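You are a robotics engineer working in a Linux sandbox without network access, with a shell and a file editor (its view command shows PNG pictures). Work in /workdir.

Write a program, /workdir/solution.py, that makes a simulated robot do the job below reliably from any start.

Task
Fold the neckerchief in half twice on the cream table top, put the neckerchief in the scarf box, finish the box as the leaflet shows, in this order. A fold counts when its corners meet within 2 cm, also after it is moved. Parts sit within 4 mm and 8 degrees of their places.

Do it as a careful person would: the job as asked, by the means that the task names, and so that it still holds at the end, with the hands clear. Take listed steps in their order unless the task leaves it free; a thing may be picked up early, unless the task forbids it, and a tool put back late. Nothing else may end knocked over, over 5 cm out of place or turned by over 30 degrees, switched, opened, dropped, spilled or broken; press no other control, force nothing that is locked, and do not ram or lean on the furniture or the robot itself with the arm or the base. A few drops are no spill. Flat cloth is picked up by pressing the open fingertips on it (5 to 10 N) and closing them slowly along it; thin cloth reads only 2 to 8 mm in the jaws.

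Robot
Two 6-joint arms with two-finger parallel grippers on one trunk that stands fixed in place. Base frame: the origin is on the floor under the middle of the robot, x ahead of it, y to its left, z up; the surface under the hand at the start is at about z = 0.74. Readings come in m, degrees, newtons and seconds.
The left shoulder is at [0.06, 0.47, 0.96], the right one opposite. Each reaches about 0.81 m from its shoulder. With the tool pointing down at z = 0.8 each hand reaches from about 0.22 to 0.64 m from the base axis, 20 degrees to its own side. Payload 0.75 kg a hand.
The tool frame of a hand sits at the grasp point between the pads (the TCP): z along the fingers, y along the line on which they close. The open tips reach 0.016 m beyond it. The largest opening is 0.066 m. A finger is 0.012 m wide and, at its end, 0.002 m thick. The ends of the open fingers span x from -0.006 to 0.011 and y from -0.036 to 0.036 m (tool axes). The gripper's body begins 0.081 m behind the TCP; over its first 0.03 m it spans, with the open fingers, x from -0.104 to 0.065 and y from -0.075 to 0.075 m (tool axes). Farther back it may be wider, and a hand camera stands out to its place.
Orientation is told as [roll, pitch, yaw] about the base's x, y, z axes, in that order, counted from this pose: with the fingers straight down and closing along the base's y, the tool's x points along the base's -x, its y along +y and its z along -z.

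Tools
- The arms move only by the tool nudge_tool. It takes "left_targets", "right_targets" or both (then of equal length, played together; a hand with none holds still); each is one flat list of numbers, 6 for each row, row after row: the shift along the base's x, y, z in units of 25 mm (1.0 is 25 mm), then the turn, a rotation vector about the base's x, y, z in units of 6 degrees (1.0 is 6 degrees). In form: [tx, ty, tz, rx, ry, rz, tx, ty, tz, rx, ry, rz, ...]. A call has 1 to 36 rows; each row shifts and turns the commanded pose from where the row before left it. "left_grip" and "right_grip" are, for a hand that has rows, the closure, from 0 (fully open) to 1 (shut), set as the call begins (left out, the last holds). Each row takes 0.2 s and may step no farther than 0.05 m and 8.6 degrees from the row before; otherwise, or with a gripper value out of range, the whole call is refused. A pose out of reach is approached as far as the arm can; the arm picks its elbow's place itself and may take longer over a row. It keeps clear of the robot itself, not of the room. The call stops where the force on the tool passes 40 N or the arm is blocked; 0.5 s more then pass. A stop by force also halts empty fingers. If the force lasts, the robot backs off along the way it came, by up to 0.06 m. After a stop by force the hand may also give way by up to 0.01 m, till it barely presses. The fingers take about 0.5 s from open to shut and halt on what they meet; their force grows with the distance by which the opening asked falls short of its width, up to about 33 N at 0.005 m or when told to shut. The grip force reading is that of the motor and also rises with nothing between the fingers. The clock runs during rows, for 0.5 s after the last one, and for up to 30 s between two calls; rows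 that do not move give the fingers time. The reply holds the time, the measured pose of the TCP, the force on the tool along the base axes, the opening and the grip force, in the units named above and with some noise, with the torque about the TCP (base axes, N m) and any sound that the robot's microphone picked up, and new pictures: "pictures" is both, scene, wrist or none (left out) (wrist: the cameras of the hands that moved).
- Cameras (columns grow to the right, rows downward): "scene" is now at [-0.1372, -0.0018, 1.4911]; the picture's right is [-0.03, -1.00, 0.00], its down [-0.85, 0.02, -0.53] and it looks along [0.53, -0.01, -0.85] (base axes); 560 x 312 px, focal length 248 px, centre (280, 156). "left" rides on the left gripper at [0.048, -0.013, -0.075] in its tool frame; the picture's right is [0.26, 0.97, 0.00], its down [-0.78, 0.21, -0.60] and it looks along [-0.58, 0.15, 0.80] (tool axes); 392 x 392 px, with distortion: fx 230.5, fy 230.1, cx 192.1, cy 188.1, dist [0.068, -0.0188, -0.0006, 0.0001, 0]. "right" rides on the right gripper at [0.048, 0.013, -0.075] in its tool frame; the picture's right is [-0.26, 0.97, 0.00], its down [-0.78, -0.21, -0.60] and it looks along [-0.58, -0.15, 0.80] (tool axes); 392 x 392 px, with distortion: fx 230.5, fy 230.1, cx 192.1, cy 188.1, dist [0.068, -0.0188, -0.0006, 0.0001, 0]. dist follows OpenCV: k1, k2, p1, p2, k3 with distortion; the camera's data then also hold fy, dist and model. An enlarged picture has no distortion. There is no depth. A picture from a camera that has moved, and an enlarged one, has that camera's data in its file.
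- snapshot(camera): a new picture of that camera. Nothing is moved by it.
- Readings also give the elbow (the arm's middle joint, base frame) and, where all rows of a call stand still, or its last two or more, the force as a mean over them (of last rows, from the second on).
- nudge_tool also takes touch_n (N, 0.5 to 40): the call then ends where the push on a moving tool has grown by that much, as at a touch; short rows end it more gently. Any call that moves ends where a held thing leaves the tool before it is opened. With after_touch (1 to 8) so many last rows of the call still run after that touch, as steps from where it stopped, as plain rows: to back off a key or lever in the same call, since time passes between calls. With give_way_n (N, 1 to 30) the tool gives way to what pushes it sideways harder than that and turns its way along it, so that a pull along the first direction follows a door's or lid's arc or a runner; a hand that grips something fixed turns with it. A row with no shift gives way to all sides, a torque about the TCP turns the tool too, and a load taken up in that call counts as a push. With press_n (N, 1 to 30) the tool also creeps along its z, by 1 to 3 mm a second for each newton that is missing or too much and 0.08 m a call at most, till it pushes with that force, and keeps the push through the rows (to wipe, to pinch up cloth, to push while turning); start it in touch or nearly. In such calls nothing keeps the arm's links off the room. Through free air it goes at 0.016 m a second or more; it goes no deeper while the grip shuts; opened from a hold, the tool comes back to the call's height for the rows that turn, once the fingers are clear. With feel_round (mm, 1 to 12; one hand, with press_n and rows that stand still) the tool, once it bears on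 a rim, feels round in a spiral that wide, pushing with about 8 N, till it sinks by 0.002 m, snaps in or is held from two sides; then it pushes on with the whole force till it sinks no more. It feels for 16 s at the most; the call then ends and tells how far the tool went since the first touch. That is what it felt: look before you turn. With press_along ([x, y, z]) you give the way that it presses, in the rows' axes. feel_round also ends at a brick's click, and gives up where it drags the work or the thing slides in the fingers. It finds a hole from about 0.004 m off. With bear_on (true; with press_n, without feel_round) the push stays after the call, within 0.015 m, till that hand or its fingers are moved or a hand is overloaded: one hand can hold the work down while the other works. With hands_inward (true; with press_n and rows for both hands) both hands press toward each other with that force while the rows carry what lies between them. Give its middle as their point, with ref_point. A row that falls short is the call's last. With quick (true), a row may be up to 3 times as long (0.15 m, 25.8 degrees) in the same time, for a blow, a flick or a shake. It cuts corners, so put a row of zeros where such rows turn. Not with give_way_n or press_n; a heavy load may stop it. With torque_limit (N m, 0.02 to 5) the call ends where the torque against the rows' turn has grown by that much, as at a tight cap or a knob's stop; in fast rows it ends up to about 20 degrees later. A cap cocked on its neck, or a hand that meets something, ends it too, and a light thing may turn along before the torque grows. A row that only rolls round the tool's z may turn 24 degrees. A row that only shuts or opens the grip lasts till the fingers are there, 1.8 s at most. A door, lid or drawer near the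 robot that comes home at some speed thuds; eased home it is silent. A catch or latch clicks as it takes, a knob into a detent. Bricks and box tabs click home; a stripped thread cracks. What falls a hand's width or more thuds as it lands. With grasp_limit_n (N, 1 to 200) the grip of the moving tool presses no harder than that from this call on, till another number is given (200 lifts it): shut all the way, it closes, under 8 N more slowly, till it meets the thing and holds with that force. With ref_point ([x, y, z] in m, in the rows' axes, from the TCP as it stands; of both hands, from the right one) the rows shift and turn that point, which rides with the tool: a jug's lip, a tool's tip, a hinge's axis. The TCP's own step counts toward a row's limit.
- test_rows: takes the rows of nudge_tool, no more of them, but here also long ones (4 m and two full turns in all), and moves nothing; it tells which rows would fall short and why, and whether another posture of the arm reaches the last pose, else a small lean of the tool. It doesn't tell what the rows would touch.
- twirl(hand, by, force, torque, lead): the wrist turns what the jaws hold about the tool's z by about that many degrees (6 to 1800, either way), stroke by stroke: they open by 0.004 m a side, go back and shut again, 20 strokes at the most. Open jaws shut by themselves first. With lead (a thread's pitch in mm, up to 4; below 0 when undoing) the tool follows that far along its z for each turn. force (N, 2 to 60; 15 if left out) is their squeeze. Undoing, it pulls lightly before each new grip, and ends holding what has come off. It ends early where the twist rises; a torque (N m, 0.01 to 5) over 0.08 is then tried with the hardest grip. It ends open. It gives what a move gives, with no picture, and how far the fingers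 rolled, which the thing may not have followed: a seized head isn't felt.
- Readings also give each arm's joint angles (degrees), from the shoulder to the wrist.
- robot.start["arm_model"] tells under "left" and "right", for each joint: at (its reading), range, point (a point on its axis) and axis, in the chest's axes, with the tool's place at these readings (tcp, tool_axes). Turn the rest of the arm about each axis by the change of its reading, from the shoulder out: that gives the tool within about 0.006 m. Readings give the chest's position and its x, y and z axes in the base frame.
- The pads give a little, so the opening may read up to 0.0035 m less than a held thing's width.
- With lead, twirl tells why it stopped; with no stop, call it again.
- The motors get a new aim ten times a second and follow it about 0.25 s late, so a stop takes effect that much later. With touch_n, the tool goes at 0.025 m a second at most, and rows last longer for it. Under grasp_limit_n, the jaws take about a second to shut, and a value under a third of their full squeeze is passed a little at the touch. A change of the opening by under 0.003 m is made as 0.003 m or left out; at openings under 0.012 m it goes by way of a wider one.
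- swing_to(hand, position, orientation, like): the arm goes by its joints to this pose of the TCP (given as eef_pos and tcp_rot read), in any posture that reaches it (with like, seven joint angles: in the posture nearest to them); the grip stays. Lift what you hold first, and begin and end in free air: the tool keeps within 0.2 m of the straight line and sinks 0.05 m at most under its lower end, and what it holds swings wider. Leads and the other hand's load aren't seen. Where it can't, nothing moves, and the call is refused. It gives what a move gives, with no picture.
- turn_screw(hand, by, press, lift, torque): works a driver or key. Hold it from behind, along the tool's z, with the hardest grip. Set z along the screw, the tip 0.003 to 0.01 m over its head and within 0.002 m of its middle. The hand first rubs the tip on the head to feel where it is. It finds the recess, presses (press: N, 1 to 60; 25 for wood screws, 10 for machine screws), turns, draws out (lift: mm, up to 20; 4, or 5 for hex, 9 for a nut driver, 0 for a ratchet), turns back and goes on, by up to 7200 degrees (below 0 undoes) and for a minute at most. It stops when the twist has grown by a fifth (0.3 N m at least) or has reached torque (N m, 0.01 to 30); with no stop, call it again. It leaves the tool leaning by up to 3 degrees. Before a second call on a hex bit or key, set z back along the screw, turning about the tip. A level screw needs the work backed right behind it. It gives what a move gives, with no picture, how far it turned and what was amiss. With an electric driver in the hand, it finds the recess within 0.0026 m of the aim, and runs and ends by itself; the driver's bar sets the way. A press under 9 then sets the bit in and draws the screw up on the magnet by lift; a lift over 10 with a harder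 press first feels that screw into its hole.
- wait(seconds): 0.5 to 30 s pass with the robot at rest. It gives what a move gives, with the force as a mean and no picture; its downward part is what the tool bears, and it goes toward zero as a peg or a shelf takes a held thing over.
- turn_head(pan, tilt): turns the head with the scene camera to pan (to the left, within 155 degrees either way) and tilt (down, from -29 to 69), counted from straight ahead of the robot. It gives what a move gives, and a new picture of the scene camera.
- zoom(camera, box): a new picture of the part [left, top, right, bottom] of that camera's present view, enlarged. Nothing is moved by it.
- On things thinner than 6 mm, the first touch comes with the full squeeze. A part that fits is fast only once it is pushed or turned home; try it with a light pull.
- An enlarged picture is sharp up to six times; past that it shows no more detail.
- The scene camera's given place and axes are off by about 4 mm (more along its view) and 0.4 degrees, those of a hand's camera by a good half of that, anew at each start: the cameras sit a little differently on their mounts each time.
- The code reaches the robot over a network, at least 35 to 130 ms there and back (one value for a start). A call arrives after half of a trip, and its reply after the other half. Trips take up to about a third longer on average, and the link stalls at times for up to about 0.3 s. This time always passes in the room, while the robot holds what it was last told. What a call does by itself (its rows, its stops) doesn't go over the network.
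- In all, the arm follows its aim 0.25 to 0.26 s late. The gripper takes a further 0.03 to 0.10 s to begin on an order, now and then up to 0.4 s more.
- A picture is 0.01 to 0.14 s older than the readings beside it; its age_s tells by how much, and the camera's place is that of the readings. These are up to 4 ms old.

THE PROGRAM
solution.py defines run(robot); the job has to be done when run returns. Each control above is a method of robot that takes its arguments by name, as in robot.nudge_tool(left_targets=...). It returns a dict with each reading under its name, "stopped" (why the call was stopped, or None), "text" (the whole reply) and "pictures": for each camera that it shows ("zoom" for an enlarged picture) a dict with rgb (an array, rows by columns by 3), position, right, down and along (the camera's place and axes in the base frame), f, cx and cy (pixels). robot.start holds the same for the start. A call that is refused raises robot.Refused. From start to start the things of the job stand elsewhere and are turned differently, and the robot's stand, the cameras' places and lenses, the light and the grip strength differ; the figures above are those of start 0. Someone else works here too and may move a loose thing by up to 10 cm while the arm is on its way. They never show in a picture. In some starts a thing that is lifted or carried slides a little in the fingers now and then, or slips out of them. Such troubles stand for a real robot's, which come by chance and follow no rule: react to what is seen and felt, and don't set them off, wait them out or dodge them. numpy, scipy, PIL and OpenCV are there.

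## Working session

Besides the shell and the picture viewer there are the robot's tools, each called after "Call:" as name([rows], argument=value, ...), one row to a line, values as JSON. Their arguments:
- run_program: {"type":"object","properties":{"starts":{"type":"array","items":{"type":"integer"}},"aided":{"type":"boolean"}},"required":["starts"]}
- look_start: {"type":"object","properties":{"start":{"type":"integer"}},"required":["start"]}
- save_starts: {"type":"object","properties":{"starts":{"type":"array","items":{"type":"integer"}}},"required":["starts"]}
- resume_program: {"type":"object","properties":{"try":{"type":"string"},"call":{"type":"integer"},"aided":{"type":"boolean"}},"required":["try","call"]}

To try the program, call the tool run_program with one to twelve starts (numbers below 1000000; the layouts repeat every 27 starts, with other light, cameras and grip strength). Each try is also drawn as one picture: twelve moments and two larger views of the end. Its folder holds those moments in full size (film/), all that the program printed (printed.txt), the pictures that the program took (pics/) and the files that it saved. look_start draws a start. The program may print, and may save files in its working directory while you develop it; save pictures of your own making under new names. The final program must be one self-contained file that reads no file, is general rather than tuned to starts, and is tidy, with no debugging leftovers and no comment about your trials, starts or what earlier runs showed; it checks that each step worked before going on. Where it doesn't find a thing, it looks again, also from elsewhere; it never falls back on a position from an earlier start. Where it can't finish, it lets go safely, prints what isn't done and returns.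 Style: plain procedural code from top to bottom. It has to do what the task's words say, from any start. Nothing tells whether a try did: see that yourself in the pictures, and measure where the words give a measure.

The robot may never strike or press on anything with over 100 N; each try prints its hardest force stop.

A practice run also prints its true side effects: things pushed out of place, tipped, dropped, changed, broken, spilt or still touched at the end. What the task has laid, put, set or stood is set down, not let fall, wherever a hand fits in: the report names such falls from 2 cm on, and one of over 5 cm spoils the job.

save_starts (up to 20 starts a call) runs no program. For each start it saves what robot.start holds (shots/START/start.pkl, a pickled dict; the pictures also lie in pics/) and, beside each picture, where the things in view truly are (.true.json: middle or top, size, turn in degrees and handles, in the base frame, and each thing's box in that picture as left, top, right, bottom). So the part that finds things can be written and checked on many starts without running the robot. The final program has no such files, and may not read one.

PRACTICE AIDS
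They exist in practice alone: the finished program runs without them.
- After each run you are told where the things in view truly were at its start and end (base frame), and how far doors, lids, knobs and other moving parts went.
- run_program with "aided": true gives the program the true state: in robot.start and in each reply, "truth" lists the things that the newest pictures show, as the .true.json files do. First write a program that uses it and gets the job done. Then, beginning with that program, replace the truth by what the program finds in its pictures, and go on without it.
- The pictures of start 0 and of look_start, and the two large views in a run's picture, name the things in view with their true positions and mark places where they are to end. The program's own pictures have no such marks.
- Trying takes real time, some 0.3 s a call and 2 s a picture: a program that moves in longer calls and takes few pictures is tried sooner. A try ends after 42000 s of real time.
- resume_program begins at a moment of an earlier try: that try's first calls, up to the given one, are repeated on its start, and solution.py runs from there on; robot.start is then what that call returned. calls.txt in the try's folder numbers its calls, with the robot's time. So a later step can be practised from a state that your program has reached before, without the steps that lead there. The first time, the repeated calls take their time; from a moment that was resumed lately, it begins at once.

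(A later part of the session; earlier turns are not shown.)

```bash
cd /workdir; cat dev/p7c_job.py
```

```text
# ---------------------------------------------------------------- the neckerchief, from the heap into the box

def corner_pinch(hand, sheet, wish):
    """(cost, spot) of the best pinch at a corner. Where there is room, it closes along the sheet's first edge."""
    choices = []
    for doubt, (way, farther) in enumerate(((sheet, 0.0), (sheet, 0.01), (flipped(sheet), 0.0))):
        xy = on_sheet(way, CORNER_HOLD + [farther, 0])
        cost, yaw, lean = pinch_choice(hand, xy, way[1], wish if way is sheet else None)
        choices.append((cost + 1.5 * doubt, (xy, yaw, lean)))
    return min(choices, key=lambda choice: choice[0])


def edge_pair(corners):
    """Pinches (xy, yaw, lean) for both hands at the two ends of one edge, and the way in which the cloth lies from it;
    None if there are none."""
    ways, best = [way for sheet in corners for way in (sheet, flipped(sheet))], (20.0, None)
    for left, right in ((left, right) for left in ways for right in ways if left[0, 1] > right[0, 1] - 0.12 and left is not right):
        way = right[0] - left[0]
        if 0.3 < np.linalg.norm(way) < 0.41 and left[2] @ right[2] > 0.5 and min(left[1] @ unit(way), -right[1] @ unit(way)) > 0.8:
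            ahead_of = wrap(bearing(way) + 90)
            costs, spots = zip(*(corner_pinch(hand, sheet, ahead_of) for hand, sheet in zip(HANDS, (left, right))))
            total = sum(costs) + abs(ahead_of) / 40 + 8 * (left[2] @ heading(ahead_of) < 0)
            best = min(best, (total, (dict(zip(HANDS, spots)), left[2])), key=lambda choice: choice[0])
    return best[1]


def spread_by_edge(plan, spots, inward, turn_round):
    """Lifts the cloth by two neighbouring corners and lays it out anew."""
    note("EDGE", spots)
    if not pinch_pair(plan, spots, False):
        return False
    left, right = (spots[hand][0] for hand in HANDS)
    ahead_of = wrap(bearing(right - left) + 90)
    yaws = {hand: 90 * round((yaw - ahead_of) / 90) for hand, (_, yaw, _) in spots.items()}
    half = hang_taut(yaws, dist(left, right) + 0.01)
    return half is not None and lay_flat(half, yaws, turn_round or inward @ heading(ahead_of) < 0)


def spread_from_heap(plan, failures):
    """Each hand turns so that the edge between them runs straight. Which edge that is at the older hold shows in the length:
    a pinch gathers up some of the edge along which it closes."""
    holds = hang_by_two_corners(plan, failures)
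    if holds is None:
        return False
    kept, last = holds

    def yaws(sense):
        return {hold["hand"]: hold["twist"] - SIDE[hold["hand"]] * 90 + 45 * way for hold, way in ((kept, sense), (last, last["sense"]))}
    sense, longer = SIDE[kept["hand"]], 0.035 * last["across"]
    half = hang_taut(yaws(sense), 0.35 + longer)
    if half is not None and kept["sense"] * np.sign(0.324 + longer - 2 * half) != sense:
        sense = -sense
        half = hang_taut(yaws(sense), 0.35 + longer)
    note("SENSE", kept["hand"], sense * SIDE[kept["hand"]], last["sense"] * SIDE[last["hand"]], last["across"], yaws(sense))
    return half is not None and lay_flat(half, yaws(sense))


def cloth_astray():
    """Whether much of the cloth lies on the box or the lid, or away from the middle of the table."""
    cartons = np.vstack([carton_blocks(name) for name in SHAPES])
    return len(W["cloth"]) > 0 and np.mean([abs(xy[1] - cloth_middle()) > 0.3 or xy[0] > 0.7 or clearance([above(xy, 0.0)], cartons) < 0
                                            for xy in W["cloth"]]) > 0.3


def fetch_cloth(attempt):
    """Pinches the cloth where it lies, clear of the box's walls, and lifts it to the middle of the table."""
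    middle, box = np.median(W["cloth"], axis=0), flat_frame(W["box"])
    hand = "right" if middle[1] < cloth_middle() else "left"
    in_box = np.abs(apply(np.linalg.inv(box), np.c_[W["cloth"], np.zeros(len(W["cloth"]))])[:, :2] - [-0.029, 0]).max(1) < 0.085
    for k in np.argsort(np.linalg.norm(W["cloth"] - middle, axis=1))[attempt % 3:]:
        xy, way = W["cloth"][k], W["box"][2] + 45 * (attempt % 4 // 2) + 90 * (attempt % 2)
        cost, yaw, lean = (0, wrap(way, 180), 0) if in_box[k] and hand == "right" else pinch_choice(hand, xy, heading(way))
        if cost < 3:
            hover({hand: (xy, yaw, lean)})
            way = [(*xy, 0.25, yaw), (*(xy + unit(shoulder(hand)[:2] - xy) * 0.05), 0.42, yaw),
                   (0.36, cloth_middle() + SIDE[hand] * 0.1, 0.4, outward(hand, (0.36, 0)))]
            return pinch({hand: (xy, yaw, lean)}, 0.005, False) and haul({hand: way})
    return False


def fold_point(plan, sheets, i):
    """Where the i-th line of nodes goes round the fold, and how much longer the print makes the half under it."""
    j = max(j for k, j in sheets if k == i and j < 3)
    inner = on_sheet(sheets[i, j], NODES[[i, j]])
    rest = cloth_ends(plan, inner, sheets[i, j][2])
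    point = inner + unit(sheets[i, j][2]) * rest
    return point, CLOTH - NODES[j] - rest - dist(point, on_sheet(sheets[i, 0], (NODES[i], 0)))


def lower_stripe_shows(plan, corner, u, v):
    """Whether white shows outside the upper layer's stripe at a corner, which is then short or tucked in."""
    uv, inner = patch((-0.015, 0.024), (-0.015, 0.024)), cv2.erode(cloth_outline(plan)[1], np.ones((5, 5)))
    return plan_sample(plan, plan["ink"] * inner, corner + uv[uv.min(1) < 0.008] @ [u, v]).max() > 0.55


def notch_at(plan, corner, u, v):
    """How much less the lower layer juts out at a corner than next to it. A deep notch tells that its tip is turned in."""
    fine = cloth_plan(plan["view"], corner - 0.07, corner + 0.07, cell=0.0005)
    red = plan_sample(fine, fine["red"], corner + np.moveaxis(np.mgrid[0:0.04:0.002, -0.03:0.008:0.0005], 0, -1) @ [u, v]) > 0.5
    juts = -0.0005 * red.argmax(1)
    return juts[8:].max() - np.median(juts[4:7])


def read_fold(plan, edges):
    """Of a cloth that is well folded once: the middles of its open edge and of its fold, and the way from the fold to
    that edge. Otherwise None."""
    needed = (0, 0), (3, 0), (6, 0), (3, 1)
    edge = next((edge for edge in edges if all(node in edge for node in needed) and edge[3, 0][2][0] < -0.9), None)
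    if edge is None or not 0.45 < share_covered(plan) < 0.58:
        return None
    ends = [(i, on_sheet(edge[i, 0], (u, 0)), way * edge[i, 0][1], edge[i, 0][2]) for i, u, way in ((0, 0, 1), (6, CLOTH, -1))]
    aside = 0                               # toward the middle of the lower layer
    for i, corner, u, v in ends:
        step, shear, longer = overhang(plan, corner, -v, u), overhang(plan, corner, -u, v), fold_point(plan, edge, i)[1]
        note("ONCE", np.array([step, shear, longer, lower_stripe_shows(plan, corner, u, v) / 1000, notch_at(plan, corner, u, v)]) * 1000)
        if not (-0.008 < step < 0.013 and shear < 0.01 and -0.005 < longer < 0.026):
            return None
        if lower_stripe_shows(plan, corner, u, v) or notch_at(plan, corner, u, v) > allowed(0.0058, 0.009):
            return None
        aside -= 0.4 * shear * u
    sheet = edge_middle(plan, edge)
    middle = on_sheet(sheet, (CLOTH / 2 + aside @ sheet[1], 0))
    return middle, fold_point(plan, edge, 3)[0], heading(bearing(sheet[1] * np.sign(sheet[1][1])) - 90)


def read_square(plan, sheets):
    """Of a cloth that is well folded twice: its sheets, told so that v runs toward the last fold. Otherwise None."""
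    if not all(node in sheets for node in ((0, 0), (0, 1), (1, 0), (1, 1))) or not 0.21 < share_covered(plan) < 0.31:
        return None
    turned = {(j, i): flipped(sheet) for (i, j), sheet in sheets.items()}
    sheets, turned = sorted((sheets, turned), key=lambda told: -np.linalg.det(told[1, 1][1:]))
    corner, u, v = sheets[0, 0]
    juts = overhang(plan, corner, -u, v), overhang(plan, corner, -v, u)
    longer = fold_point(plan, turned, 1)[1]
    note("TWICE", np.array([*juts, fold_point(plan, sheets, 1)[1], longer]) * 1000, share_covered(plan), bearing(-v))
    if not (corners_meet(juts) and -0.014 < longer < 0.02 and abs(wrap(bearing(-v) - 85)) < 40):
        return None
    return sheets if corners_meet(juts, corner_height(corner, u, v)) else None


def box_square(plan, sheets, attempt):
    """Takes the square next to its closed corner, which stands a little off the table, and draws it into the box."""
    sheet = sheets.get((2, 2), sheets[1, 1])
    inner = on_sheet(sheet, (CLOTH / 2 - (0.031, 0.019, 0.049)[attempt % 3], 0.15))
    target = inner + unit(sheet[2]) * (cloth_ends(plan, inner, sheet[2]) - 0.014)
    box = locate_carton("box")[0]
    W["box"] = W["box"] if box is None else box
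    return scoop(target, bearing(-sheet[2]) - 15) and draw_into_box(bearing(on_sheet(sheet, (CLOTH / 4, CLOTH / 4)) - target))


def cloth_boxed():
    """Whether the cloth lies folded in its compartment."""
    inside = [clearance([above(xy, 0.0)], carton_blocks("box")) < 0 for xy in W["cloth"]]
    square = square_in_box() if np.sum(inside) > 0.6 * len(inside) else None
    if square is None:
        return False
    meet("BOXED")
    shift, turned = square
    return CLOTH / 4 * abs(heading(turned)).sum() + abs(shift @ flat_frame(W["box"])[:2, :2]).max() < COMPARTMENT_HALF + 0.035


def next_step(done, failed):
    """Looks at the cloth and gives what comes next for it: a function and its arguments.

    `done` lists the earlier steps, and `failed` those that have failed since the last one that worked.
    """
    def fresh(step, times):
        return done[-times:] != [step] * times
    if cloth_astray() or failed[-2:] == [next_step] * 2:
        return fetch_cloth, done.count(fetch_cloth)
    plan = see_cloth()
    corners = [sheet for sheet, _ in find_corners(plan, 0.4)]
    edges = by_edges(flat_part(plan, corners))
    note("NODES", len(corners), len(edges[0]))
    true_state(plan)
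    square = read_square(plan, edges[0]) if failed.count(box_square) < 4 else None
    if square is not None:
        return box_square, plan, square, done.count(box_square)
    fold = read_fold(plan, edges) if fresh(second_fold, 3) else None
    if fold is not None:
        return second_fold, plan, *fold
    spots = middle_spots(plan, edges) if len(edges[0]) >= 35 and fresh(first_fold, 3) and not W.get("laid away") else None
    if spots is not None and not any(tucked_under(plan, sheet) for sheet in far_corners(edges)):
        return first_fold, plan, spots
    pair = edge_pair(corners) if fresh(spread_by_edge, 6) and failed.count(spread_by_edge) < 3 and share_covered(plan) > 0.62 else None
    if pair is not None:
        return spread_by_edge, plan, *pair, spots is not None
    return spread_from_heap, plan, failed.count(spread_from_heap)


def fold_into_box():
    """Spreads and folds the cloth, anew whenever a fold is not good enough, till it lies folded in the box."""
    done, failed = [], []
    while len(failed) < 30:
        step = next_step
        try:
            clear_the_table()
            mark("look")
            if cloth_boxed():
                return
            step, *arguments = next_step(done, failed)
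            if W["reply"]["time_s"] > PATIENCE and step not in (second_fold, box_square):
                break
            done.append(step)
            note("STEP", step.__name__)
            failed = [] if step(*arguments) else failed + [step]
            put_down()
        except Exception as trouble:
            note("TROUBLE", repr(trouble), where())
            failed.append(step)
            free_the_hands(trouble)
    raise Trouble("the neckerchief is not folded and in the box")


# ---------------------------------------------------------------- the job

def run(robot):
    W.clear()
    W.update(robot=robot, reply=robot.start, table=0.74, scene={"mount": np.eye(4)})
    W["robot"] = Tap(robot)  # DEV
    load_arms(robot.start)
    stages = [(calibrate, "finding the box and its lid"), (fold_into_box, "folding the neckerchief and putting it in the box"),
              (pack_gifts, "putting the gifts in their pockets"), (close_box, "putting the lid on")]
    for k, (stage, _) in enumerate(stages):
        try:
            stage()
            note("DONE", stage.__name__)
            mark(stage.__name__)
            if stage is pack_gifts: meet("END")  # DEV
        except Exception as trouble:
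            note("EXC", repr(trouble), where())
            free_the_hands(trouble)
            print("Not done: " + "; ".join(words for _, words in stages[k:]) + ".")
            return
    print("The neckerchief lies folded in the box, the gifts are in their pockets and the lid is on.")
```

```bash
cd /workdir; cat dev/p7_cloth.py
```

```text
# ---------------------------------------------------------------- holding the cloth

CLOTH_SQUEEZE = 7
PINCH_SPAN = 0.045
PRESS = {"press_n": 7, "press_along": [0, 0, -1]}
ONE_LAYER = 0.00245                         # a pinched single layer reads less than this
JAMMED = 0.007                              # and cloth that is wedged crosswise in the jaws more than this
CORNER_HOLD = np.array([0.031, 0.015])      # along the edge on which the jaws close, and in from it


def holds_cloth(*hands):
    return all(opening(hand) > 0.0012 for hand in hands)


def pinch_choice(hand, xy, way, wish=None):
    """(cost, yaw, lean) of the easiest pinch at xy that closes along `way`; the cost is infinite if there is none."""
    best = (np.inf, 0.0, 0.0)
    out, blocks = outward(hand, xy), np.vstack([[PLATE], carton_blocks("box"), carton_blocks("lid")])
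    for yaw in (out + wrap(bearing(way) + side - out) for side in (90, -90)):
        forward = 1 if abs(yaw - out) < 90 else -1
        for lean in np.array([0, 6, 12, -8, 18, 24, -16, 30, 36]) * forward:
            T = tool_pose(above(xy, 0.0), yaw, lean)
            if clearance(gripper_points(T, PINCH_SPAN), blocks) > 0.008 and reaches(hand, T, shifted(T, UP * 0.08)):
                best = min(best, (abs(lean) / 15 + abs(yaw - (out if wish is None else wish)) / 90, yaw, lean))
                break
    return best


def hover(spots, aside=0.0):
    """Brings the open hands over their spots (xy, yaw, lean), each from its own side, and has their cameras look."""
    goals = {hand: tool_pose(above(xy, 0.075), yaw, lean) for hand, (xy, yaw, lean) in spots.items()}
    if aside:
        swing({hand: shifted(T, [0, aside * SIDE[hand], 0.03]) for hand, T in goals.items()}, quick=True)
    swing(goals, grips={hand: JAWS for hand in spots}, quick=not aside, rest=2, pictures="wrist")


def close_look(hand, plan, xy, radius=0.09, within=0.017):
    """Where the hand's picture shows the bit of cloth that the plan has at xy; None if it is no longer there."""
    view = hand_view(hand)
    close = cloth_plan(view, xy - 0.12, xy + 0.12)
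    points = xy + patch((-radius, radius), (-radius, radius))
    near_cloth = cv2.dilate(plan["red"].astype(np.float32), np.ones((9, 9)))
    near_cloth *= cv2.erode(plan["seen"].astype(np.float32), np.ones((7, 7)), borderValue=0)
    points = points[(np.linalg.norm(points - xy, axis=1) < radius) & (plan_sample(plan, near_cloth, points) > 0.5)]
    shift = np.zeros(2)
    for blur in (0.005, 0.002):
        due = plan_at(plan, points, blur)[0]

        def misses(shift):
            ink, seen = plan_at(close, points + shift, blur)
            return (ink - seen * due) / max(np.linalg.norm(seen * due), 1e-3)
        shift = least_squares(lambda shift: np.r_[misses(shift), 10 * shift], shift, x_scale=1e-3, max_nfev=12).x
    note("close look", hand, shift * 1000, "%.2f" % (misses(shift) ** 2).sum())
    dump("close_" + hand, (view, plan["view"], xy))
    return xy + shift if (misses(shift) ** 2).sum() < 0.85 and np.linalg.norm(shift) < within else None


def come_down(goals, span, exact=True):
    """Lowers the hands to their goals in steps that never go back up, so that the joints' friction keeps its way."""
    for _ in range(3):
        glide({hand: [shifted(T, UP * 0.04)] for hand, T in goals.items()}, step=0.02, grips=dict.fromkeys(goals, span))
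        for room in (0.029, 0.021, 0.015, 0.01, 0.006, 0.003)[::1 if exact else 2]:
            glide({hand: [shifted(T, UP * min(room, pose(hand)[2, 3] - T[2, 3] - 0.0015))] for hand, T in goals.items()}, step=0.015)
        note("down", [(pose(hand) - T)[:3, 3] * 1000 for hand, T in goals.items()])
        if all(abs((pose(hand) - T)[:2, 3] @ T[:2, 1]) < (0.002 if exact else 0.0045) for hand, T in goals.items()):
            break


def press_on(spots, high=0.0, exact=True):
    """Presses the open fingertips evenly on the cloth at each spot (xy, yaw, lean)."""
    come_down({hand: tool_pose(above(xy, 0.002 + high), yaw, lean) for hand, (xy, yaw, lean) in spots.items()}, PINCH_SPAN, exact)
    still(spots, 8, **PRESS)
    level = {hand: np.r_[0, 0, 0, np.cross(UP, pose(hand)[:3, 1]) * pose(hand)[2, 1]] for hand in spots}
    nudge({hand: [row] + [np.zeros(6)] * 3 for hand, row in level.items()}, **PRESS)
    note("pressed", [(tips(hand) - above(spots[hand][0], 0)) * 1000 for hand in spots])


def gather(hands):
    """Shuts the pressing fingers slowly."""
    still(hands, 10, dict.fromkeys(hands, 0), grasp_limit_n=CLOTH_SQUEEZE, **PRESS)
    stuck = [hand for hand in hands if opening(hand) > 0.0055]
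    if stuck:
        note("stuck", [opening(hand) for hand in hands])
        still(stuck, 5, dict.fromkeys(stuck, 0), grasp_limit_n=CLOTH_SQUEEZE + 2, **PRESS)
    note("pinched", [(hand, opening(hand)) for hand in hands])


def pinch(spots, high=0.0, exact=True):
    """Pinches the cloth at each spot (xy, yaw, lean) and lifts a little; tells whether the hands have it."""
    press_on(spots, high, exact)
    gather(list(spots))
    lift(spots, 0.04)
    note("lifted", [opening(hand) for hand in spots])
    return holds_cloth(*spots) and all(opening(hand) < JAMMED for hand in spots)


def leaning_poses(hand, points, sag=0.025):
    """Tool poses for (x, y, height, yaw) of the fingertips, leaning outward as far as the reach asks for."""
    leans = [0]
    for *xy, height, yaw in points:
        out = outward(hand, xy)             # the motors' aim lies above and beyond the sagging hand
        poses = ((lean, tool_pose(above(xy, height), yaw, lean, out)) for lean in range(max(leans[-1] - 8, 0), 110, 4))
        leans.append(next((lean for lean, T in poses if reaches(hand, T, shifted(T, sag * np.r_[heading(out) / 2, 1]), margin=5)), None))
        if leans[-1] is None:
            raise Trouble(f"the {hand} arm cannot carry the cloth to {np.round([*xy, height], 2)}")
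    leans, steps = np.array(leans[1:]), np.arange(len(points))
    leans = (leans - 6 * abs(steps[:, None] - steps)).max(1)
    leans = np.convolve(np.pad(leans, 1, "edge"), [0.25, 0.5, 0.25], "valid")
    return [tool_pose(above(xy, height), yaw, lean, outward(hand, xy)) for (*xy, height, yaw), lean in zip(points, leans)]


def haul(paths, brisk=False, **options):
    """Takes the fingertips through (x, y, height, yaw), in one quick row each if brisk; tells whether they have got there
    with the cloth."""
    points = {hand: [np.r_[tips(hand) - UP * W["table"], yaw_of(hand)]] for hand in paths}
    for goals in zip(*paths.values()):
        count = 3 if brisk else 1 + int(max(max(dist(points[hand][-1][:3], goal[:3]) / 0.03, abs(points[hand][-1][3] - goal[3]) / 6)
                                            for hand, goal in zip(paths, goals)))
        for hand, goal in zip(paths, goals):
            points[hand] += list(np.linspace(points[hand][-1], goal, count + 1)[1:])
    for hand, way in points.items():        # the wrist does not roll all the way round
        for point in way[1:]:
            point[3] = np.clip(point[3], outward(hand, point) - 160, outward(hand, point) + 160)
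    begun = 1
    for sag in (0.025, 0.055):              # an arm that has fallen short goes on with more lean
        poses = {hand: leaning_poses(hand, way[begun:], sag) for hand, way in points.items()}
        if brisk:
            glide({hand: way[2::3] for hand, way in poses.items()}, 0.148, 24.0, quick=True, **options)
        else:
            glide(poses, 0.046, **options)
        left = sum(np.linalg.norm(np.array(way)[:, :3] + UP * W["table"] - tips(hand), axis=1) for hand, way in points.items())
        note("haul", [((tips(hand) - above(way[-1], way[-1][2])) * 1000).round() for hand, way in points.items()], [opening(hand) for hand in paths])
        if left[-1] < 0.04 * len(paths) or brisk or W["reply"]["stopped"] or not holds_cloth(*paths):
            break
        begun = max(int(left.argmin()), 1)
    return holds_cloth(*paths) and left[-1] < 0.05 * len(paths)


def haul_both(path, half, yaws, **options):
    """Takes both hands, `half` to either side of the cloth's middle line, through (x, height)."""
    return haul({hand: [(x, cloth_middle() + SIDE[hand] * half, height, yaws[hand]) for x, height in path] for hand in HANDS},
                **options)


def let_go(*hands):
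    """Opens the hands and draws them back from the cloth."""
    still(hands, 3, dict.fromkeys(hands, 0.035))
    try:
        glide({hand: [shifted(pose(hand), -0.07 * pose(hand)[:3, 2])] for hand in hands}, step=0.015)
    except Trouble:
        park(*hands)


def put_down():
    """Lays what the hands still hold of the cloth on the middle of the table, and parks them."""
    holding = [hand for hand in HANDS if holds_cloth(hand) and opening(hand) < 0.015 and tips(hand)[2] > W["table"] + 0.05]
    for hand in HANDS:
        if hand not in holding and tips(hand)[2] < W["table"] + 0.06:
            still([hand], 3, {hand: max(opening(hand), 0.035)})
    park(*(hand for hand in HANDS if hand not in holding))
    if holding:
        half = min(dist(tips("left"), tips("right")) / 2, 0.15) if len(holding) == 2 else 0.05
        try:
            uncross_wrists(holding)
            haul({hand: [(x, cloth_middle() + SIDE[hand] * half, height, np.clip(yaw_of(hand), -135, 135))
                         for x, height in ((0.36, np.clip(tips(hand)[2] - W["table"], 0.15, 0.3)), (0.46, 0.04))] for hand in holding})
        finally:
            let_go(*holding)
            park(*holding)


def free_the_hands(reason):
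    """After a step that was cut short: sets down whatever the hands hold, and parks them."""
    print(f"A step was cut short: {reason}")
    for step in (unload, put_down, put_down):
        try:
            step()
        except Exception as trouble:
            print(f"While freeing the hands: {trouble}")


# ---------------------------------------------------------------- spreading the cloth

def hold_on(hand, sheet, u, doubt):
    """A hold on the sheet's first edge, at the length u along it."""
    xy, corner = on_sheet(sheet, (u, CORNER_HOLD[1])), bool(u < CLOTH / 2)
    inward = bearing(unit(sheet[2]) + corner * unit(sheet[1]))
    cost, yaw, lean = pinch_choice(hand, xy, sheet[1], inward + SIDE[hand] * 40)
    return {"hand": hand, "spot": (xy, yaw, lean), "corner": corner, "cost": cost + doubt,
            "twist": SIDE[hand] * 40 + wrap(yaw - inward - SIDE[hand] * 40), "sense": np.sign(np.linalg.det(sheet[1:]))}


def corner_holds(hand, plan, sheets):
    """Holds at flat corners, closing along each sheet's first edge."""
    near = patch((0.006, 0.065), (0.006, 0.03))
    return [hold_on(hand, sheet, CORNER_HOLD[0], 4 * (print_misses(plan, sheet, near, 0.002) ** 2).sum()) for sheet in sheets]


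def best_holds(hands, plan, worth):
    """Holds at corners, or else on the outline, the best first. worth(xy) tells how well a place suits; below zero it does not."""
    corners = [way for sheet, _ in find_corners(plan, 0.42) if worth(sheet[0]) > 0 for way in (sheet, flipped(sheet))]
    holds = [hold for hand in hands for hold in corner_holds(hand, plan, corners)]
    if all(hold["cost"] > 4 for hold in holds):
        edges = [(sheet, 3 + 8 * miss - worth(on_sheet(sheet, (CLOTH / 2, 0)))) for sheet, miss in find_borders(plan, worth)]
        holds += [hold_on(hand, sheet, CLOTH / 2, doubt) for hand in hands for sheet, doubt in sorted(edges, key=lambda edge: edge[1])[:8]]
    return sorted((hold for hold in holds if hold["cost"] < np.inf), key=lambda hold: hold["cost"])


def take_hold(plan, hold, clean=False):
    """Pinches the cloth at a hold. A clean one has to be at its very spot and on one layer, or it is let go again."""
    hand, (xy, yaw, lean) = hold["hand"], hold["spot"]
    dump("tip", (plan["view"], [], hold["spot"]))
    note("HOLD", hand, "corner" * hold["corner"], xy, "%.0f %.0f cost %.1f twist %.0f" % (yaw, lean, hold["cost"], hold["twist"]))
    hover({hand: hold["spot"]})
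    seen = close_look(hand, plan, xy, 0.04, 0.012)
    hold["corner"] &= seen is not None
    if hold["corner"] or not clean:
        if pinch({hand: (xy if seen is None else seen, yaw, lean)}, 0.0, False) and (on_corner(hold) or not clean):
            return True
        lift([hand], -0.025)
        let_go(hand)
    park(hand)
    return False


def table_end():
    """An x at which cloth hangs down in front of the table. Drawn up over the edge from there, it cannot tuck under."""
    return 0.175 + ahead()


def trail_tip(hold, turned, lower):
    """Lets the cloth hang from one hold and draws it onto the table, so that its farthest corner trails. Gives the way to that."""
    hand, side = hold["hand"], SIDE[hold["hand"]]
    start, end = np.array([table_end(), -side * 0.07]), np.array([0.59 + ahead(), side * 0.19])
    yaw = hold["twist"] - side * (148 - turned)
    up = [(*tips(hand)[:2], max(tips(hand)[2] - W["table"], 0.3), yaw_of(hand)), (0.3, -side * 0.02, 0.55, yaw), (*start, 0.55, yaw)]
    over = [(*start, 0.4 - lower, yaw), (*(start + end) / 2, 0.37 - lower, yaw), (*end, 0.27 - lower, yaw)]
    return unit(start - end) if haul({hand: up}, rest=5) and haul({hand: over}, rest=1) else None


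def on_corner(hold):
    """Whether a hand has a corner and nothing else."""
    return hold["corner"] and opening(hold["hand"]) < ONE_LAYER


def trail_corner(holds, half):
    """Lets the cloth hang from two holds and draws it onto the table. Gives the plan and the holds on corners that trail
    there, the best first: those next to a corner that is held."""
    yaws = {hand: hold["twist"] - SIDE[hand] * 90 for hand, hold in holds.items()}
    near = table_end()
    if not haul_both([(0.42, 0.3), (0.3, 0.44), (near, 0.44)], half, yaws, rest=5):
        return None, []
    oc("hang0")
    if not haul_both([(near, 0.22), (near + 0.2, 0.19), (near + 0.42, 0.07)], half, yaws, rest=1):
        return None, []
    plan = see_cloth()
    dump("trail", plan["view"])
    meet("TRAILED")
    sheets, found = [way for sheet, _ in find_corners(plan, 0.42) for way in (sheet, flipped(sheet))], []
    keepers = [hand for hand in holds if on_corner(holds[hand])]
    for rank, keeper in enumerate(keepers or sorted(HANDS, key=opening)):
        for sheet in sheets:
            way = tips(keeper)[:2] - sheet[0]
            if 0.25 < np.linalg.norm(way) < 0.4 and unit(way) @ unit(sheet[1]) > 0.9 or not keepers and way[0] > 0.15:
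                along, across = corner_holds(OTHER[keeper], plan, [sheet, flipped(sheet)])
                shared = {"last": bool(keepers), "sense": along["sense"]}
                doubt = 1.5 * (rank + (bool(keepers) and along["sense"] != SIDE[OTHER[keeper]]))
                found += [{**hold, **shared, "across": k, "cost": hold["cost"] + 2 * k + doubt} for k, hold in enumerate((along, across))]
    return plan, sorted((hold for hold in found if hold["cost"] < np.inf), key=lambda hold: hold["cost"])


def hang_by_two_corners(plan, failures):
    """From any heap: gets a corner into each hand, two that are neighbours. Gives the holds, the older first, or None.

    Hung from a point of its edge, the cloth ends in a corner; hung from that point and that corner, in a neighbour of it.
    """
    middle = np.median(W["cloth"], axis=0)
    choices = best_holds(HANDS, plan, lambda xy: 10 * dist(xy, middle))
    choices = [hold for k, hold in enumerate(choices) if all(dist(hold["spot"][0], other["spot"][0]) > 0.015 for other in choices[:k])]
    if failures % 4 == 3 or not choices:
        fetch_cloth(failures // 2)
        return None
    kept, new, lower, fruitless = choices[failures % 4 % len(choices)], None, 0.0, 0
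    if not take_hold(plan, kept):
        return None
    for _ in range(6):
        if new is None:
            way = trail_tip(kept, (0, 50, -40, 90)[fruitless % 4], lower)
            fruitless += 1
            if way is None:
                return None
            plan = see_cloth()
            dump("trail", plan["view"])
            meet("TRAILED")
            last = ((plan["low"] + cloth_outline(plan)[0] * plan["cell"]) @ way).max()
            if last - tips(kept["hand"])[:2] @ way < 0.2:
                lower = min(lower + 0.1, 0.2)
                continue
            choices = best_holds([OTHER[kept["hand"]]], plan, lambda xy: 20 * (xy @ way - last + 0.1))
            if not choices or not take_hold(plan, choices[0]):
                continue
            new = choices[0]
        mark("PC")
        holds = {hold["hand"]: hold for hold in (kept, new)}
        plan, choices = trail_corner(holds, dist(tips("left"), tips("right")) / 2)
        if not holds_cloth(*HANDS):
            return None
        free = choices[0]["hand"] if choices else (kept if on_corner(new) else new)["hand"]
        kept, new, lower, fruitless = holds[OTHER[free]], None, 0.0, 0
        let_go(free)
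        if choices and take_hold(plan, choices[0], clean=True):
            new = choices[0]
            if new["last"]:
                return kept, new
        else:
            park(free)
    return None


def hang_taut(yaws, most):
    """Lifts the cloth by two corners and takes the hands apart till it holds them back, or up to `most`. Gives half their
    distance, or None if the cloth is lost."""
    def apart(step):
        nudge({hand: [[0, SIDE[hand] * step / 2, 0, 0, 0, 0], np.zeros(6)] for hand in HANDS})
        return tips("left")[1] - tips("right")[1]
    x, _, z = (tips("left") + tips("right")) / 2
    if not haul_both([(np.clip(x, 0.36, 0.48), height) for height in (np.clip(z - W["table"], 0.15, 0.39), 0.39)], 0.124, yaws):
        return None
    widths = [apart(0.012)]
    while widths[-1] < most - 0.008 and len(widths) < 16:
        widths.append(apart(0.012))
        if widths[-1] - widths[-2] < 0.006:
            widths.append(apart(-0.026))
            break
    note("taut", np.array(widths) * 1000)
    return widths[-1] / 2 if holds_cloth(*HANDS) else None


# The x and the height of the hands. A lay begins with a level run, so that the hem trails when it lands and does not tuck under.
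LAY_TOWARD = [(0.655, 0.412), (0.517, 0.392), (0.455, 0.29), (0.41, 0.155), (0.315, 0.068), (0.262, 0.018)]
LAY_AWAY = [(0.18, 0.412), (0.328, 0.392), (0.4, 0.29), (0.445, 0.155), (0.54, 0.1), (0.59, 0.09)]
TAKE_UP = [(0.3, 0.1), (0.42, 0.3), (0.5, 0.41)]


def fling(approach, lay, half, yaws):
    """Lets the cloth hang still where the lay begins, and then lays it briskly."""
    reach = shoulder("left")[0] + np.sqrt(0.7 ** 2 - (shoulder("left")[1] + abs(cloth_middle()) - half) ** 2)
    approach, lay = ([(min(x + ahead(), reach), height) for x, height in path] for path in (approach, lay))
    return haul_both(approach + lay[:1], half, yaws, rest=10) and haul_both(lay[1:], half, yaws, brisk=True, rest=2)


def far_corners(edges):
    """The sheets at the two corners of an open cloth that end up outside the folds."""
    return sorted((edge[min(edge, key=sum)] for edge in edges), key=lambda sheet: -sheet[0, 0])[:2]


def tucked_under(plan, sheet):
    """Whether the red hem is broken at a corner. One that is tucked under would stay so through all the folding."""
    red = plan_sample(plan, plan["red"], on_sheet(sheet, np.moveaxis(np.mgrid[-0.02:0.056:0.0005, -0.02:0.056:0.0005], 0, -1))) > 0.5
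    parts = cv2.connectedComponents(cv2.erode(red.astype(np.uint8), cv2.getStructuringElement(cv2.MORPH_ELLIPSE, (5, 5))))[1]
    return not np.intersect1d(parts[-1, :72], parts[:72, -1]).any()


def far_corner_tucked():
    """Of a cloth that is laid but still held: whether its far part lies flat but for a corner."""
    plan = see_cloth()
    edges = by_edges(flat_part(plan, [sheet for sheet, _ in find_corners(plan, 0.4)]))
    flat = any(sum(j < 2 and sheet[2, 0] < -0.7 for (_, j), sheet in edge.items()) > 12 for edge in edges)
    dump("laid", plan["view"]); meet("LAID"); note("FAR", len(edges[0]), "".join("-T"[int(tucked_under(plan, sheet))] for sheet in sorted(far_corners(edges), key=lambda s: -s[0, 1])) if flat else "x")  # DEV
    return flat and any(tucked_under(plan, sheet) for sheet in far_corners(edges))


def lay_flat(half, yaws, away=False):
    """Lays out toward the robot the cloth that hangs taut from two corners.

    A far corner that tucks under is bent, and would do so again. The cloth is then laid the other way, to be taken by it next.
    """
    if not away and not fling([], LAY_TOWARD, half, yaws):
        return False
    W["laid away"] = away or far_corner_tucked()
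    if W["laid away"]:
        note("AWAY", away)
        if not fling(([] if away else TAKE_UP) + [(0.3, 0.45)], LAY_AWAY, half, yaws):
            return False
        haul_both([(tips("left")[0] - 0.03, 0.06)], half, yaws)
    else:
        note("RELEASE b")
        haul_both([(LAY_TOWARD[-1][0] + ahead(), 0.04)], half, yaws, rest=1)       # lets the corners spread out
    let_go(*HANDS)
    return True
```

```bash
cd /workdir; cat dev/p6_print.py; grep -n "def uncurl_corners" -B30 -A50 tmp/v123b/p7b_fold.py | head -130
```

```text
# ---------------------------------------------------------------- reading the neckerchief's print

CLOTH = 0.39                                # length of a side
LYING = 0.002                               # height of the cloth's upper face on the table
CELL = 0.002


def ink_of_print(u, v):
    """The print at the distances u and v from two edges: 1 is white, 0 red and -1 blue."""
    inside = np.minimum(np.minimum(u, CLOTH - u), np.minimum(v, CLOTH - v))
    i, j = np.round((u - CLOTH / 2) / 0.03), np.round((v - CLOTH / 2) / 0.03)
    off = abs(u - CLOTH / 2 - 0.03 * i) + abs(v - CLOTH / 2 - 0.03 * j)
    dots = np.where((i + j) % 2, off < 0.008, 0.6 * (off < 0.0035)) * (inside > 0.06)
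    return dots + (abs(inside - 0.0172) < 0.0033) - 1.0 * (abs(inside - 0.0455) < 0.0055)


def soft_print(blur):
    """The blurred print, one cell a millimetre."""
    if ("print", blur) not in W:
        u, v = (np.mgrid[:round(CLOTH * 1000), :round(CLOTH * 1000)] + 0.5) / 1000
        W["print", blur] = cv2.GaussianBlur(ink_of_print(u, v).astype(np.float32), (0, 0), blur * 1000)
    return W["print", blur]


def cloth_plan(view, low, high, height=LYING, cell=CELL):
    """The inks that a picture shows between two corners of the table, redrawn from above."""
    fine, seen = plan_of(view, low, np.asarray(high) + 1e-6, height, cell / 2)
    red, blue, light = colour(view, fine, 0.5)
    if view["camera"] != "scene":           # the black fingers hide what is behind them
        seen &= cv2.dilate(((light < -1.1) & (red < 0.3) & (blue < 0.3)).astype(np.uint8), np.ones((5, 5))) == 0
    ink = np.clip((0.8 - red) / 0.6, 0, 1) * np.clip((0.28 - blue) / 0.08, -1, 1)
    rows, columns = np.array(ink.shape) // 2 * 2
    ink, red, seen = (cv2.resize(part[:rows, :columns].astype(np.float32), (columns // 2, rows // 2), interpolation=cv2.INTER_AREA)
                      for part in (ink * seen, cloth_red(view, fine) & seen, seen))
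    return {"ink": ink, "red": red > 0.5, "seen": seen > 0.9, "low": np.asarray(low) + cell / 4, "cell": cell}


def plan_sample(plan, image, points):
    """The values of an image that is laid out like the plan, at these points of the table."""
    return map_coordinates(image.astype(np.float32, copy=False), np.moveaxis((points - plan["low"]) / plan["cell"], -1, 0), order=1)


def plan_at(plan, points, blur):
    """The blurred ink at these points of the table, and how well they are seen."""
    if blur not in plan:
        plan[blur] = [cv2.GaussianBlur(plan[part].astype(np.float32), (0, 0), blur / plan["cell"]) for part in ("ink", "seen")]
    return [plan_sample(plan, part, points) for part in plan[blur]]


def print_misses(plan, sheet, uv, blur):
    """How the plan differs from the print at the cloth points uv, laid out by sheet = (corner, way of u, way of v)."""
    ink, seen = plan_at(plan, on_sheet(sheet, uv), blur)
    due = map_coordinates(soft_print(blur + 0.0003), uv.T * 1000 - 0.5, order=1, mode="nearest")
    return (ink - seen * due) / max(np.linalg.norm(seen * due), 1e-3) + (seen.mean() < 0.4) / np.sqrt(len(uv))


def on_sheet(sheet, uv):
    return sheet[0] + np.asarray(uv, float) @ sheet[1:]


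def patch(u_range, v_range):
    return np.mgrid[u_range[0]:u_range[1]:0.0025, v_range[0]:v_range[1]:0.0025].reshape(2, -1).T


def fit_print(plan, sheet, uv, blurs=(0.003, 0.0015)):
    """Shifts, turns and shears the sheet till its print matches the plan at uv; gives it with what is left over."""
    middle = uv.mean(0)

    def laid(x):
        ways = np.array([heading(x[2]) * x[4], heading(x[3]) * x[5]])
        return np.vstack([x[:2] - middle @ ways, ways])
    x = guess = np.r_[on_sheet(sheet, middle), bearing(sheet[1]), bearing(sheet[2]), 1.0, 1.0]
    for blur in blurs:
        x = least_squares(lambda x: np.r_[print_misses(plan, laid(x), uv, blur), (x - guess) * [12, 12, 0.008, 0.008, 2, 2]], x,
                          x_scale=[1e-3, 1e-3, 1.0, 1.0, 0.02, 0.02], max_nfev=12).x
    return laid(x), float((print_misses(plan, laid(x), uv, blurs[-1]) ** 2).sum())


CORNER_PATCH = patch((0.006, 0.085), (0.006, 0.085))


def find_corners(plan, limit=0.5):
    """The cloth's corners that lie flat and in sight, clearest first: (sheet, how badly the print matches)."""
    ink = cv2.GaussianBlur(plan["ink"], (0, 0), 0.002 / plan["cell"])
    reach = int(0.1 / plan["cell"])
    grid = np.stack(np.mgrid[-reach:reach + 1, -reach:reach + 1], -1) * plan["cell"]
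    halves = {1: [], -1: []}
    for angle in range(0, 360, 6):
        for side, misses in halves.items():
            u, v = grid @ heading(angle), grid @ heading(angle + 90 * side)
            used = ((v > 0.005) & (v < np.minimum(u, 0.062)) & (u < 0.085)).astype(np.float32)
            due = used * map_coordinates(soft_print(0.0023), [u * 1000, v * 1000], order=1, mode="nearest")
            misses.append(1 + (cv2.filter2D(ink * ink, -1, used) - 2 * cv2.filter2D(ink, -1, due)) / (due ** 2).sum())
    first, second = np.array(halves[1]), np.array(halves[-1])
    both = np.array([first + np.roll(second, -k, 0) + 0.02 * abs(k - 15) for k in range(12, 19)])
    best = both.min((0, 1)) / 2
    fits = []
    while best.min() < limit + 0.25 and len(fits) < 8:
        i, j = np.unravel_index(best.argmin(), best.shape)
        k, angle = np.unravel_index(both[:, :, i, j].argmin(), both.shape[:2])
        sheet = np.array([plan["low"] + plan["cell"] * np.array([i, j]), heading(6 * angle), heading(6 * (angle + 12 + k))])
        fits.append(fit_print(plan, sheet, CORNER_PATCH))
        cv2.circle(best, (int(j), int(i)), int(0.035 / plan["cell"]), 9.0, -1)
    corners = []
    for sheet, miss in sorted(fits, key=lambda fit: fit[1]):
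        if miss < limit and abs(sheet[1] @ sheet[2]) < 0.42 and all(dist(sheet[0], other[0]) > 0.025 for other, _ in corners):
            corners.append((sheet, miss))
    return corners


NODES = np.linspace(0.03, CLOTH - 0.03, 7)  # the print is followed from node to node


def node_patch(node):
    return patch(*np.clip(NODES[list(node), None] + [-0.045, 0.045], [0.006, 0.08], [CLOTH - 0.08, CLOTH - 0.006]))


def follow_print(plan, corner):
    """How the cloth lies as far as its print can be followed from a corner: a sheet for each node (i, j)."""
    sheets, waiting, tried = {}, [(0.0, (0, 0), corner)], []
    while waiting:
        waiting.sort(key=lambda entry: -entry[0])
        _, node, guess = waiting.pop()
        if node in sheets or tried.count(node) > 1:
            continue
        tried.append(node)
        sheet, miss = fit_print(plan, guess, node_patch(node), (0.004, 0.002))
        uv = NODES[list(node)]
        if miss < 0.3 and dist(on_sheet(sheet, uv), on_sheet(guess, uv)) < 0.01 and abs(sheet[1] @ sheet[2]) < 0.45:
            sheets[node] = sheet
            waiting += [(miss, (node[0] + i, node[1] + j), sheet) for i, j in ((1, 0), (0, 1), (-1, 0), (0, -1))
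                        if 0 <= node[0] + i < len(NODES) and 0 <= node[1] + j < len(NODES)]
    return sheets


def flipped(sheet):
    return sheet[[0, 2, 1]]


def flat_part(plan, corners):
    """The largest part of the cloth that can be followed from one of its corners."""
    best = {}
    for corner in corners:
        if all(dist(on_sheet(sheet, NODES[list(node)]), corner[0]) > 0.06 for node, sheet in best.items()):
            best = max(best, follow_print(plan, corner), key=len)
    return best


def by_edges(sheets):
    """The same sheets four times, told from each edge in turn; the next edge begins where this one ends."""
    edges = [sheets]
    for _ in range(3):
        edges.append({(j, len(NODES) - 1 - i): np.array([on_sheet(sheet, (CLOTH, 0)), sheet[2], -sheet[1]])
                      for (i, j), sheet in edges[-1].items()})
    return edges


def cloth_middle():
    """The y on which the cloth is spread: between box and lid, and as nearly ahead of the robot as can be."""
    low, high = free_lane(0.23)
    return float(np.clip(0.0, low, high) if low < high else (low + high) / 2)


def see_cloth():
    """The plan of the table's middle, from the head camera."""
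    low, high = np.array([0.2, cloth_middle() - 0.3]), np.array([0.68, cloth_middle() + 0.3])
    view = look_at([above((x, y), 0.0) for x in (low[0] + 0.02, high[0]) for y in (low[1], high[1])], 0.0)
    plan = cloth_plan(view, low, high)
    plan["view"] = view
    return plan


def cloth_outline(plan):
    """The outline of the largest piece of cloth in the plan, as cells and as a filled mask."""
    filled = np.zeros(plan["red"].shape, np.uint8)
    closed = cv2.morphologyEx(plan["red"].astype(np.uint8), cv2.MORPH_CLOSE, cv2.getStructuringElement(cv2.MORPH_ELLIPSE, (11, 11)))
    outlines = cv2.findContours(closed, cv2.RETR_EXTERNAL, cv2.CHAIN_APPROX_NONE)[0]
    if not outlines or max(map(cv2.contourArea, outlines)) * plan["cell"] ** 2 < 0.002:
        raise Trouble("the neckerchief is not in sight")
    outline = max(outlines, key=cv2.contourArea)
    return outline[:, 0, ::-1], cv2.drawContours(filled, [outline], -1, 1, -1)


BORDER_PATCHES = [patch((CLOTH / 2 - 0.026, CLOTH / 2 + 0.026), (0.006, depth)) for depth in (0.036, 0.058)]


def find_borders(plan, worth):
    """The stretches of the outline that are worth something: (sheet with u = CLOTH / 2 there, how badly the hem's print matches)."""
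    outline = plan["low"] + cloth_outline(plan)[0] * plan["cell"]
    borders = []
    for k in (k for k in range(0, len(outline), 6) if worth(outline[k]) > 0):
        along = unit(outline[(k + 9) % len(outline)] - outline[k - 9])
        guess = np.array([outline[k] - CLOTH / 2 * along, along, heading(bearing(along) + 90)])
        sheet, miss = fit_print(plan, guess, BORDER_PATCHES[0])
        if miss < 0.55 and abs((on_sheet(sheet, (CLOTH / 2, 0)) - outline[k]) @ guess[2]) < 0.007:
            borders.append((sheet, miss + 0.4 * min((print_misses(plan, sheet, BORDER_PATCHES[1], 0.002) ** 2).sum(), 0.8)))
        else:
            borders.append((guess, 1.1))
    return borders
38-    return dict(zip(HANDS, sorted(sheets, key=lambda sheet: -sheet[0, 1])))
39-
40-
41-def tucked_under(plan, sheet):
42-    """Whether the red hem is broken at a corner. One that is tucked under would stay so through all the folding."""
43-    red = plan_sample(plan, plan["red"], on_sheet(sheet, np.moveaxis(np.mgrid[-0.02:0.056:0.0005, -0.02:0.056:0.0005], 0, -1))) > 0.5
44-    parts = cv2.connectedComponents(cv2.erode(red.astype(np.uint8), cv2.getStructuringElement(cv2.MORPH_ELLIPSE, (5, 5))))[1]
45-    return not np.intersect1d(parts[-1, :72], parts[:72, -1]).any()
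46-
47-
48-TIP_SPAN = 0.048
49-BEND_BACK = [(0.003, 0.03, 0), (0.018, 0.065, 5), (0.042, 0.1, 20), (0.06, 0.125, 60), (0.045, 0.1, 25), (0.028, 0.06, 5)]
50-
51-
52-def tip_poses(hand, xy, inward, high=0.004, gain=1.0):
53-    """The pose in which the jaws shut on a tip that stands at xy, and the poses that bend it back; None if there are none."""
54-    yaw = outward(hand, xy) + wrap(bearing(inward) + 90 - outward(hand, xy), 180)
55-    hinge, blocks = np.cross([*inward, 0], UP), blocks_but("cloth")
56-    for lean in range(0, 48, 4):
57-        poses = []
58-        for inset, height, bend in [(0.0, high + 0.002 + 0.006 * np.sin(np.radians(lean)), 0)] + BEND_BACK:
59-            R = turn(hinge * np.radians(bend * gain)) @ tool_pose(np.zeros(3), yaw, lean + bend * gain / 4)[:3, :3]
60-            poses.append(frame(above(xy + inset * inward, height) - R @ [0.0035, 0, TIP - 0.002], R))
61-        if (reaches(hand, *poses, margin=6) and reaches(hand, *(shifted(T, 0.02 * UP) for T in poses)) and reaches(hand, shifted(poses[0], 0.08 * UP))
62-                and all(clearance(gripper_points(T, TIP_SPAN), blocks) > 0.008 for T in poses)):
63-            note("tip poses", hand, xy, "%.0f %.0f" % (yaw, lean))
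64-            return poses
65-    return None
66-
67-
68:def uncurl_corners(plan, corners, attempt):
69-    """The jaws shut just over the corners. A tip that curls up is caught so, lifted, and bent back by the cloth's own weight.
70-
71-    Tells whether there was one.
72-    """
73-    inset, paths = (0.012, 0.022)[attempt % 2], {}
74-    rng = np.random.default_rng(int(W["reply"]["time_s"] * 100)); inset = rng.choice([0.012, 0.017, 0.022]) if attempt == 0 else inset  # DEV
75-    for hand, sheet in corners.items():
76-        inward = unit(unit(sheet[1]) + unit(sheet[2]))
77-        high, gain = rng.choice([0.003, 0.004, 0.0055]), rng.choice([0.75, 1.0, 1.25])  # DEV
78-        note("UNCURL", hand, attempt, inset * 1000, high * 1000, gain)
79-        poses = tip_poses(hand, sheet[0] + inset * inward, inward, high, gain)
80-        if poses is not None:
81-            paths[hand] = poses
82-    if not paths:
83-        return False
84-    swing({hand: shifted(path[0], 0.07 * UP) for hand, path in paths.items()}, grips=dict.fromkeys(paths, JAWS), quick=True, rest=2,
85-          pictures="wrist")
86-    for hand in list(paths):
87-        xy = on_sheet(corners[hand], (0.05, 0.05))
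88-        seen = close_look(hand, plan, xy, 0.045)
89-        if seen is None:
90-            del paths[hand]
91-        else:
92-            paths[hand] = [shifted(T, np.r_[seen - xy, 0]) for T in paths[hand]]
93-    if not paths:
94-        return False
95-    come_down({hand: shifted(path[0], -0.003 * UP) for hand, path in paths.items()}, TIP_SPAN)
96-    for hand in paths: dump("tipopen_" + hand, (hand_view(hand), corners[hand]))  # DEV
97-    still(paths, 5, dict.fromkeys(paths, 0), grasp_limit_n=CLOTH_SQUEEZE + 1)
98-    for hand in paths: dump("tipshut_" + hand, (hand_view(hand), corners[hand]))  # DEV
99-    for hand in paths: note("CAUGHT", hand, opening(hand), (pose(hand) - paths[hand][0])[:3, 3] * 1000)  # DEV
100-    oc("SHUT")
101-    paths = {hand: path[1:] for hand, path in paths.items() if holds_cloth(hand)}
102-    if paths:
103-        glide({hand: path[:4] for hand, path in paths.items()}, 0.015, 5.0, rest=2)
104-        for hand in paths: note("BENT", hand, opening(hand), gap(pose(hand), paths[hand][3]))  # DEV
105-        dump("bent", look_at([tips(hand) for hand in paths], 0.08))
106-        glide({hand: path[4:] for hand, path in paths.items()}, 0.015, 5.0)
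107-        let_go(*paths)
108-    return bool(paths)
109-
110-
111-def middle_spots(plan, edges):
112-    """Pinches (xy, yaw, lean) for both hands at the middles of two opposite edges; None if there are none."""
113-    choices = []
114-    for pair in zip(edges, edges[2:] + edges[:2]):
115-        if all((3, 0) in edge for edge in pair) and pair[0][3, 0][2] @ heading(-90) > 0.6:
116-            sheets = {hand: edge_middle(plan, edge) for hand, edge in zip(HANDS, pair)}
117-            spots, total = {}, 0
118-            for hand, sheet in sheets.items():
```

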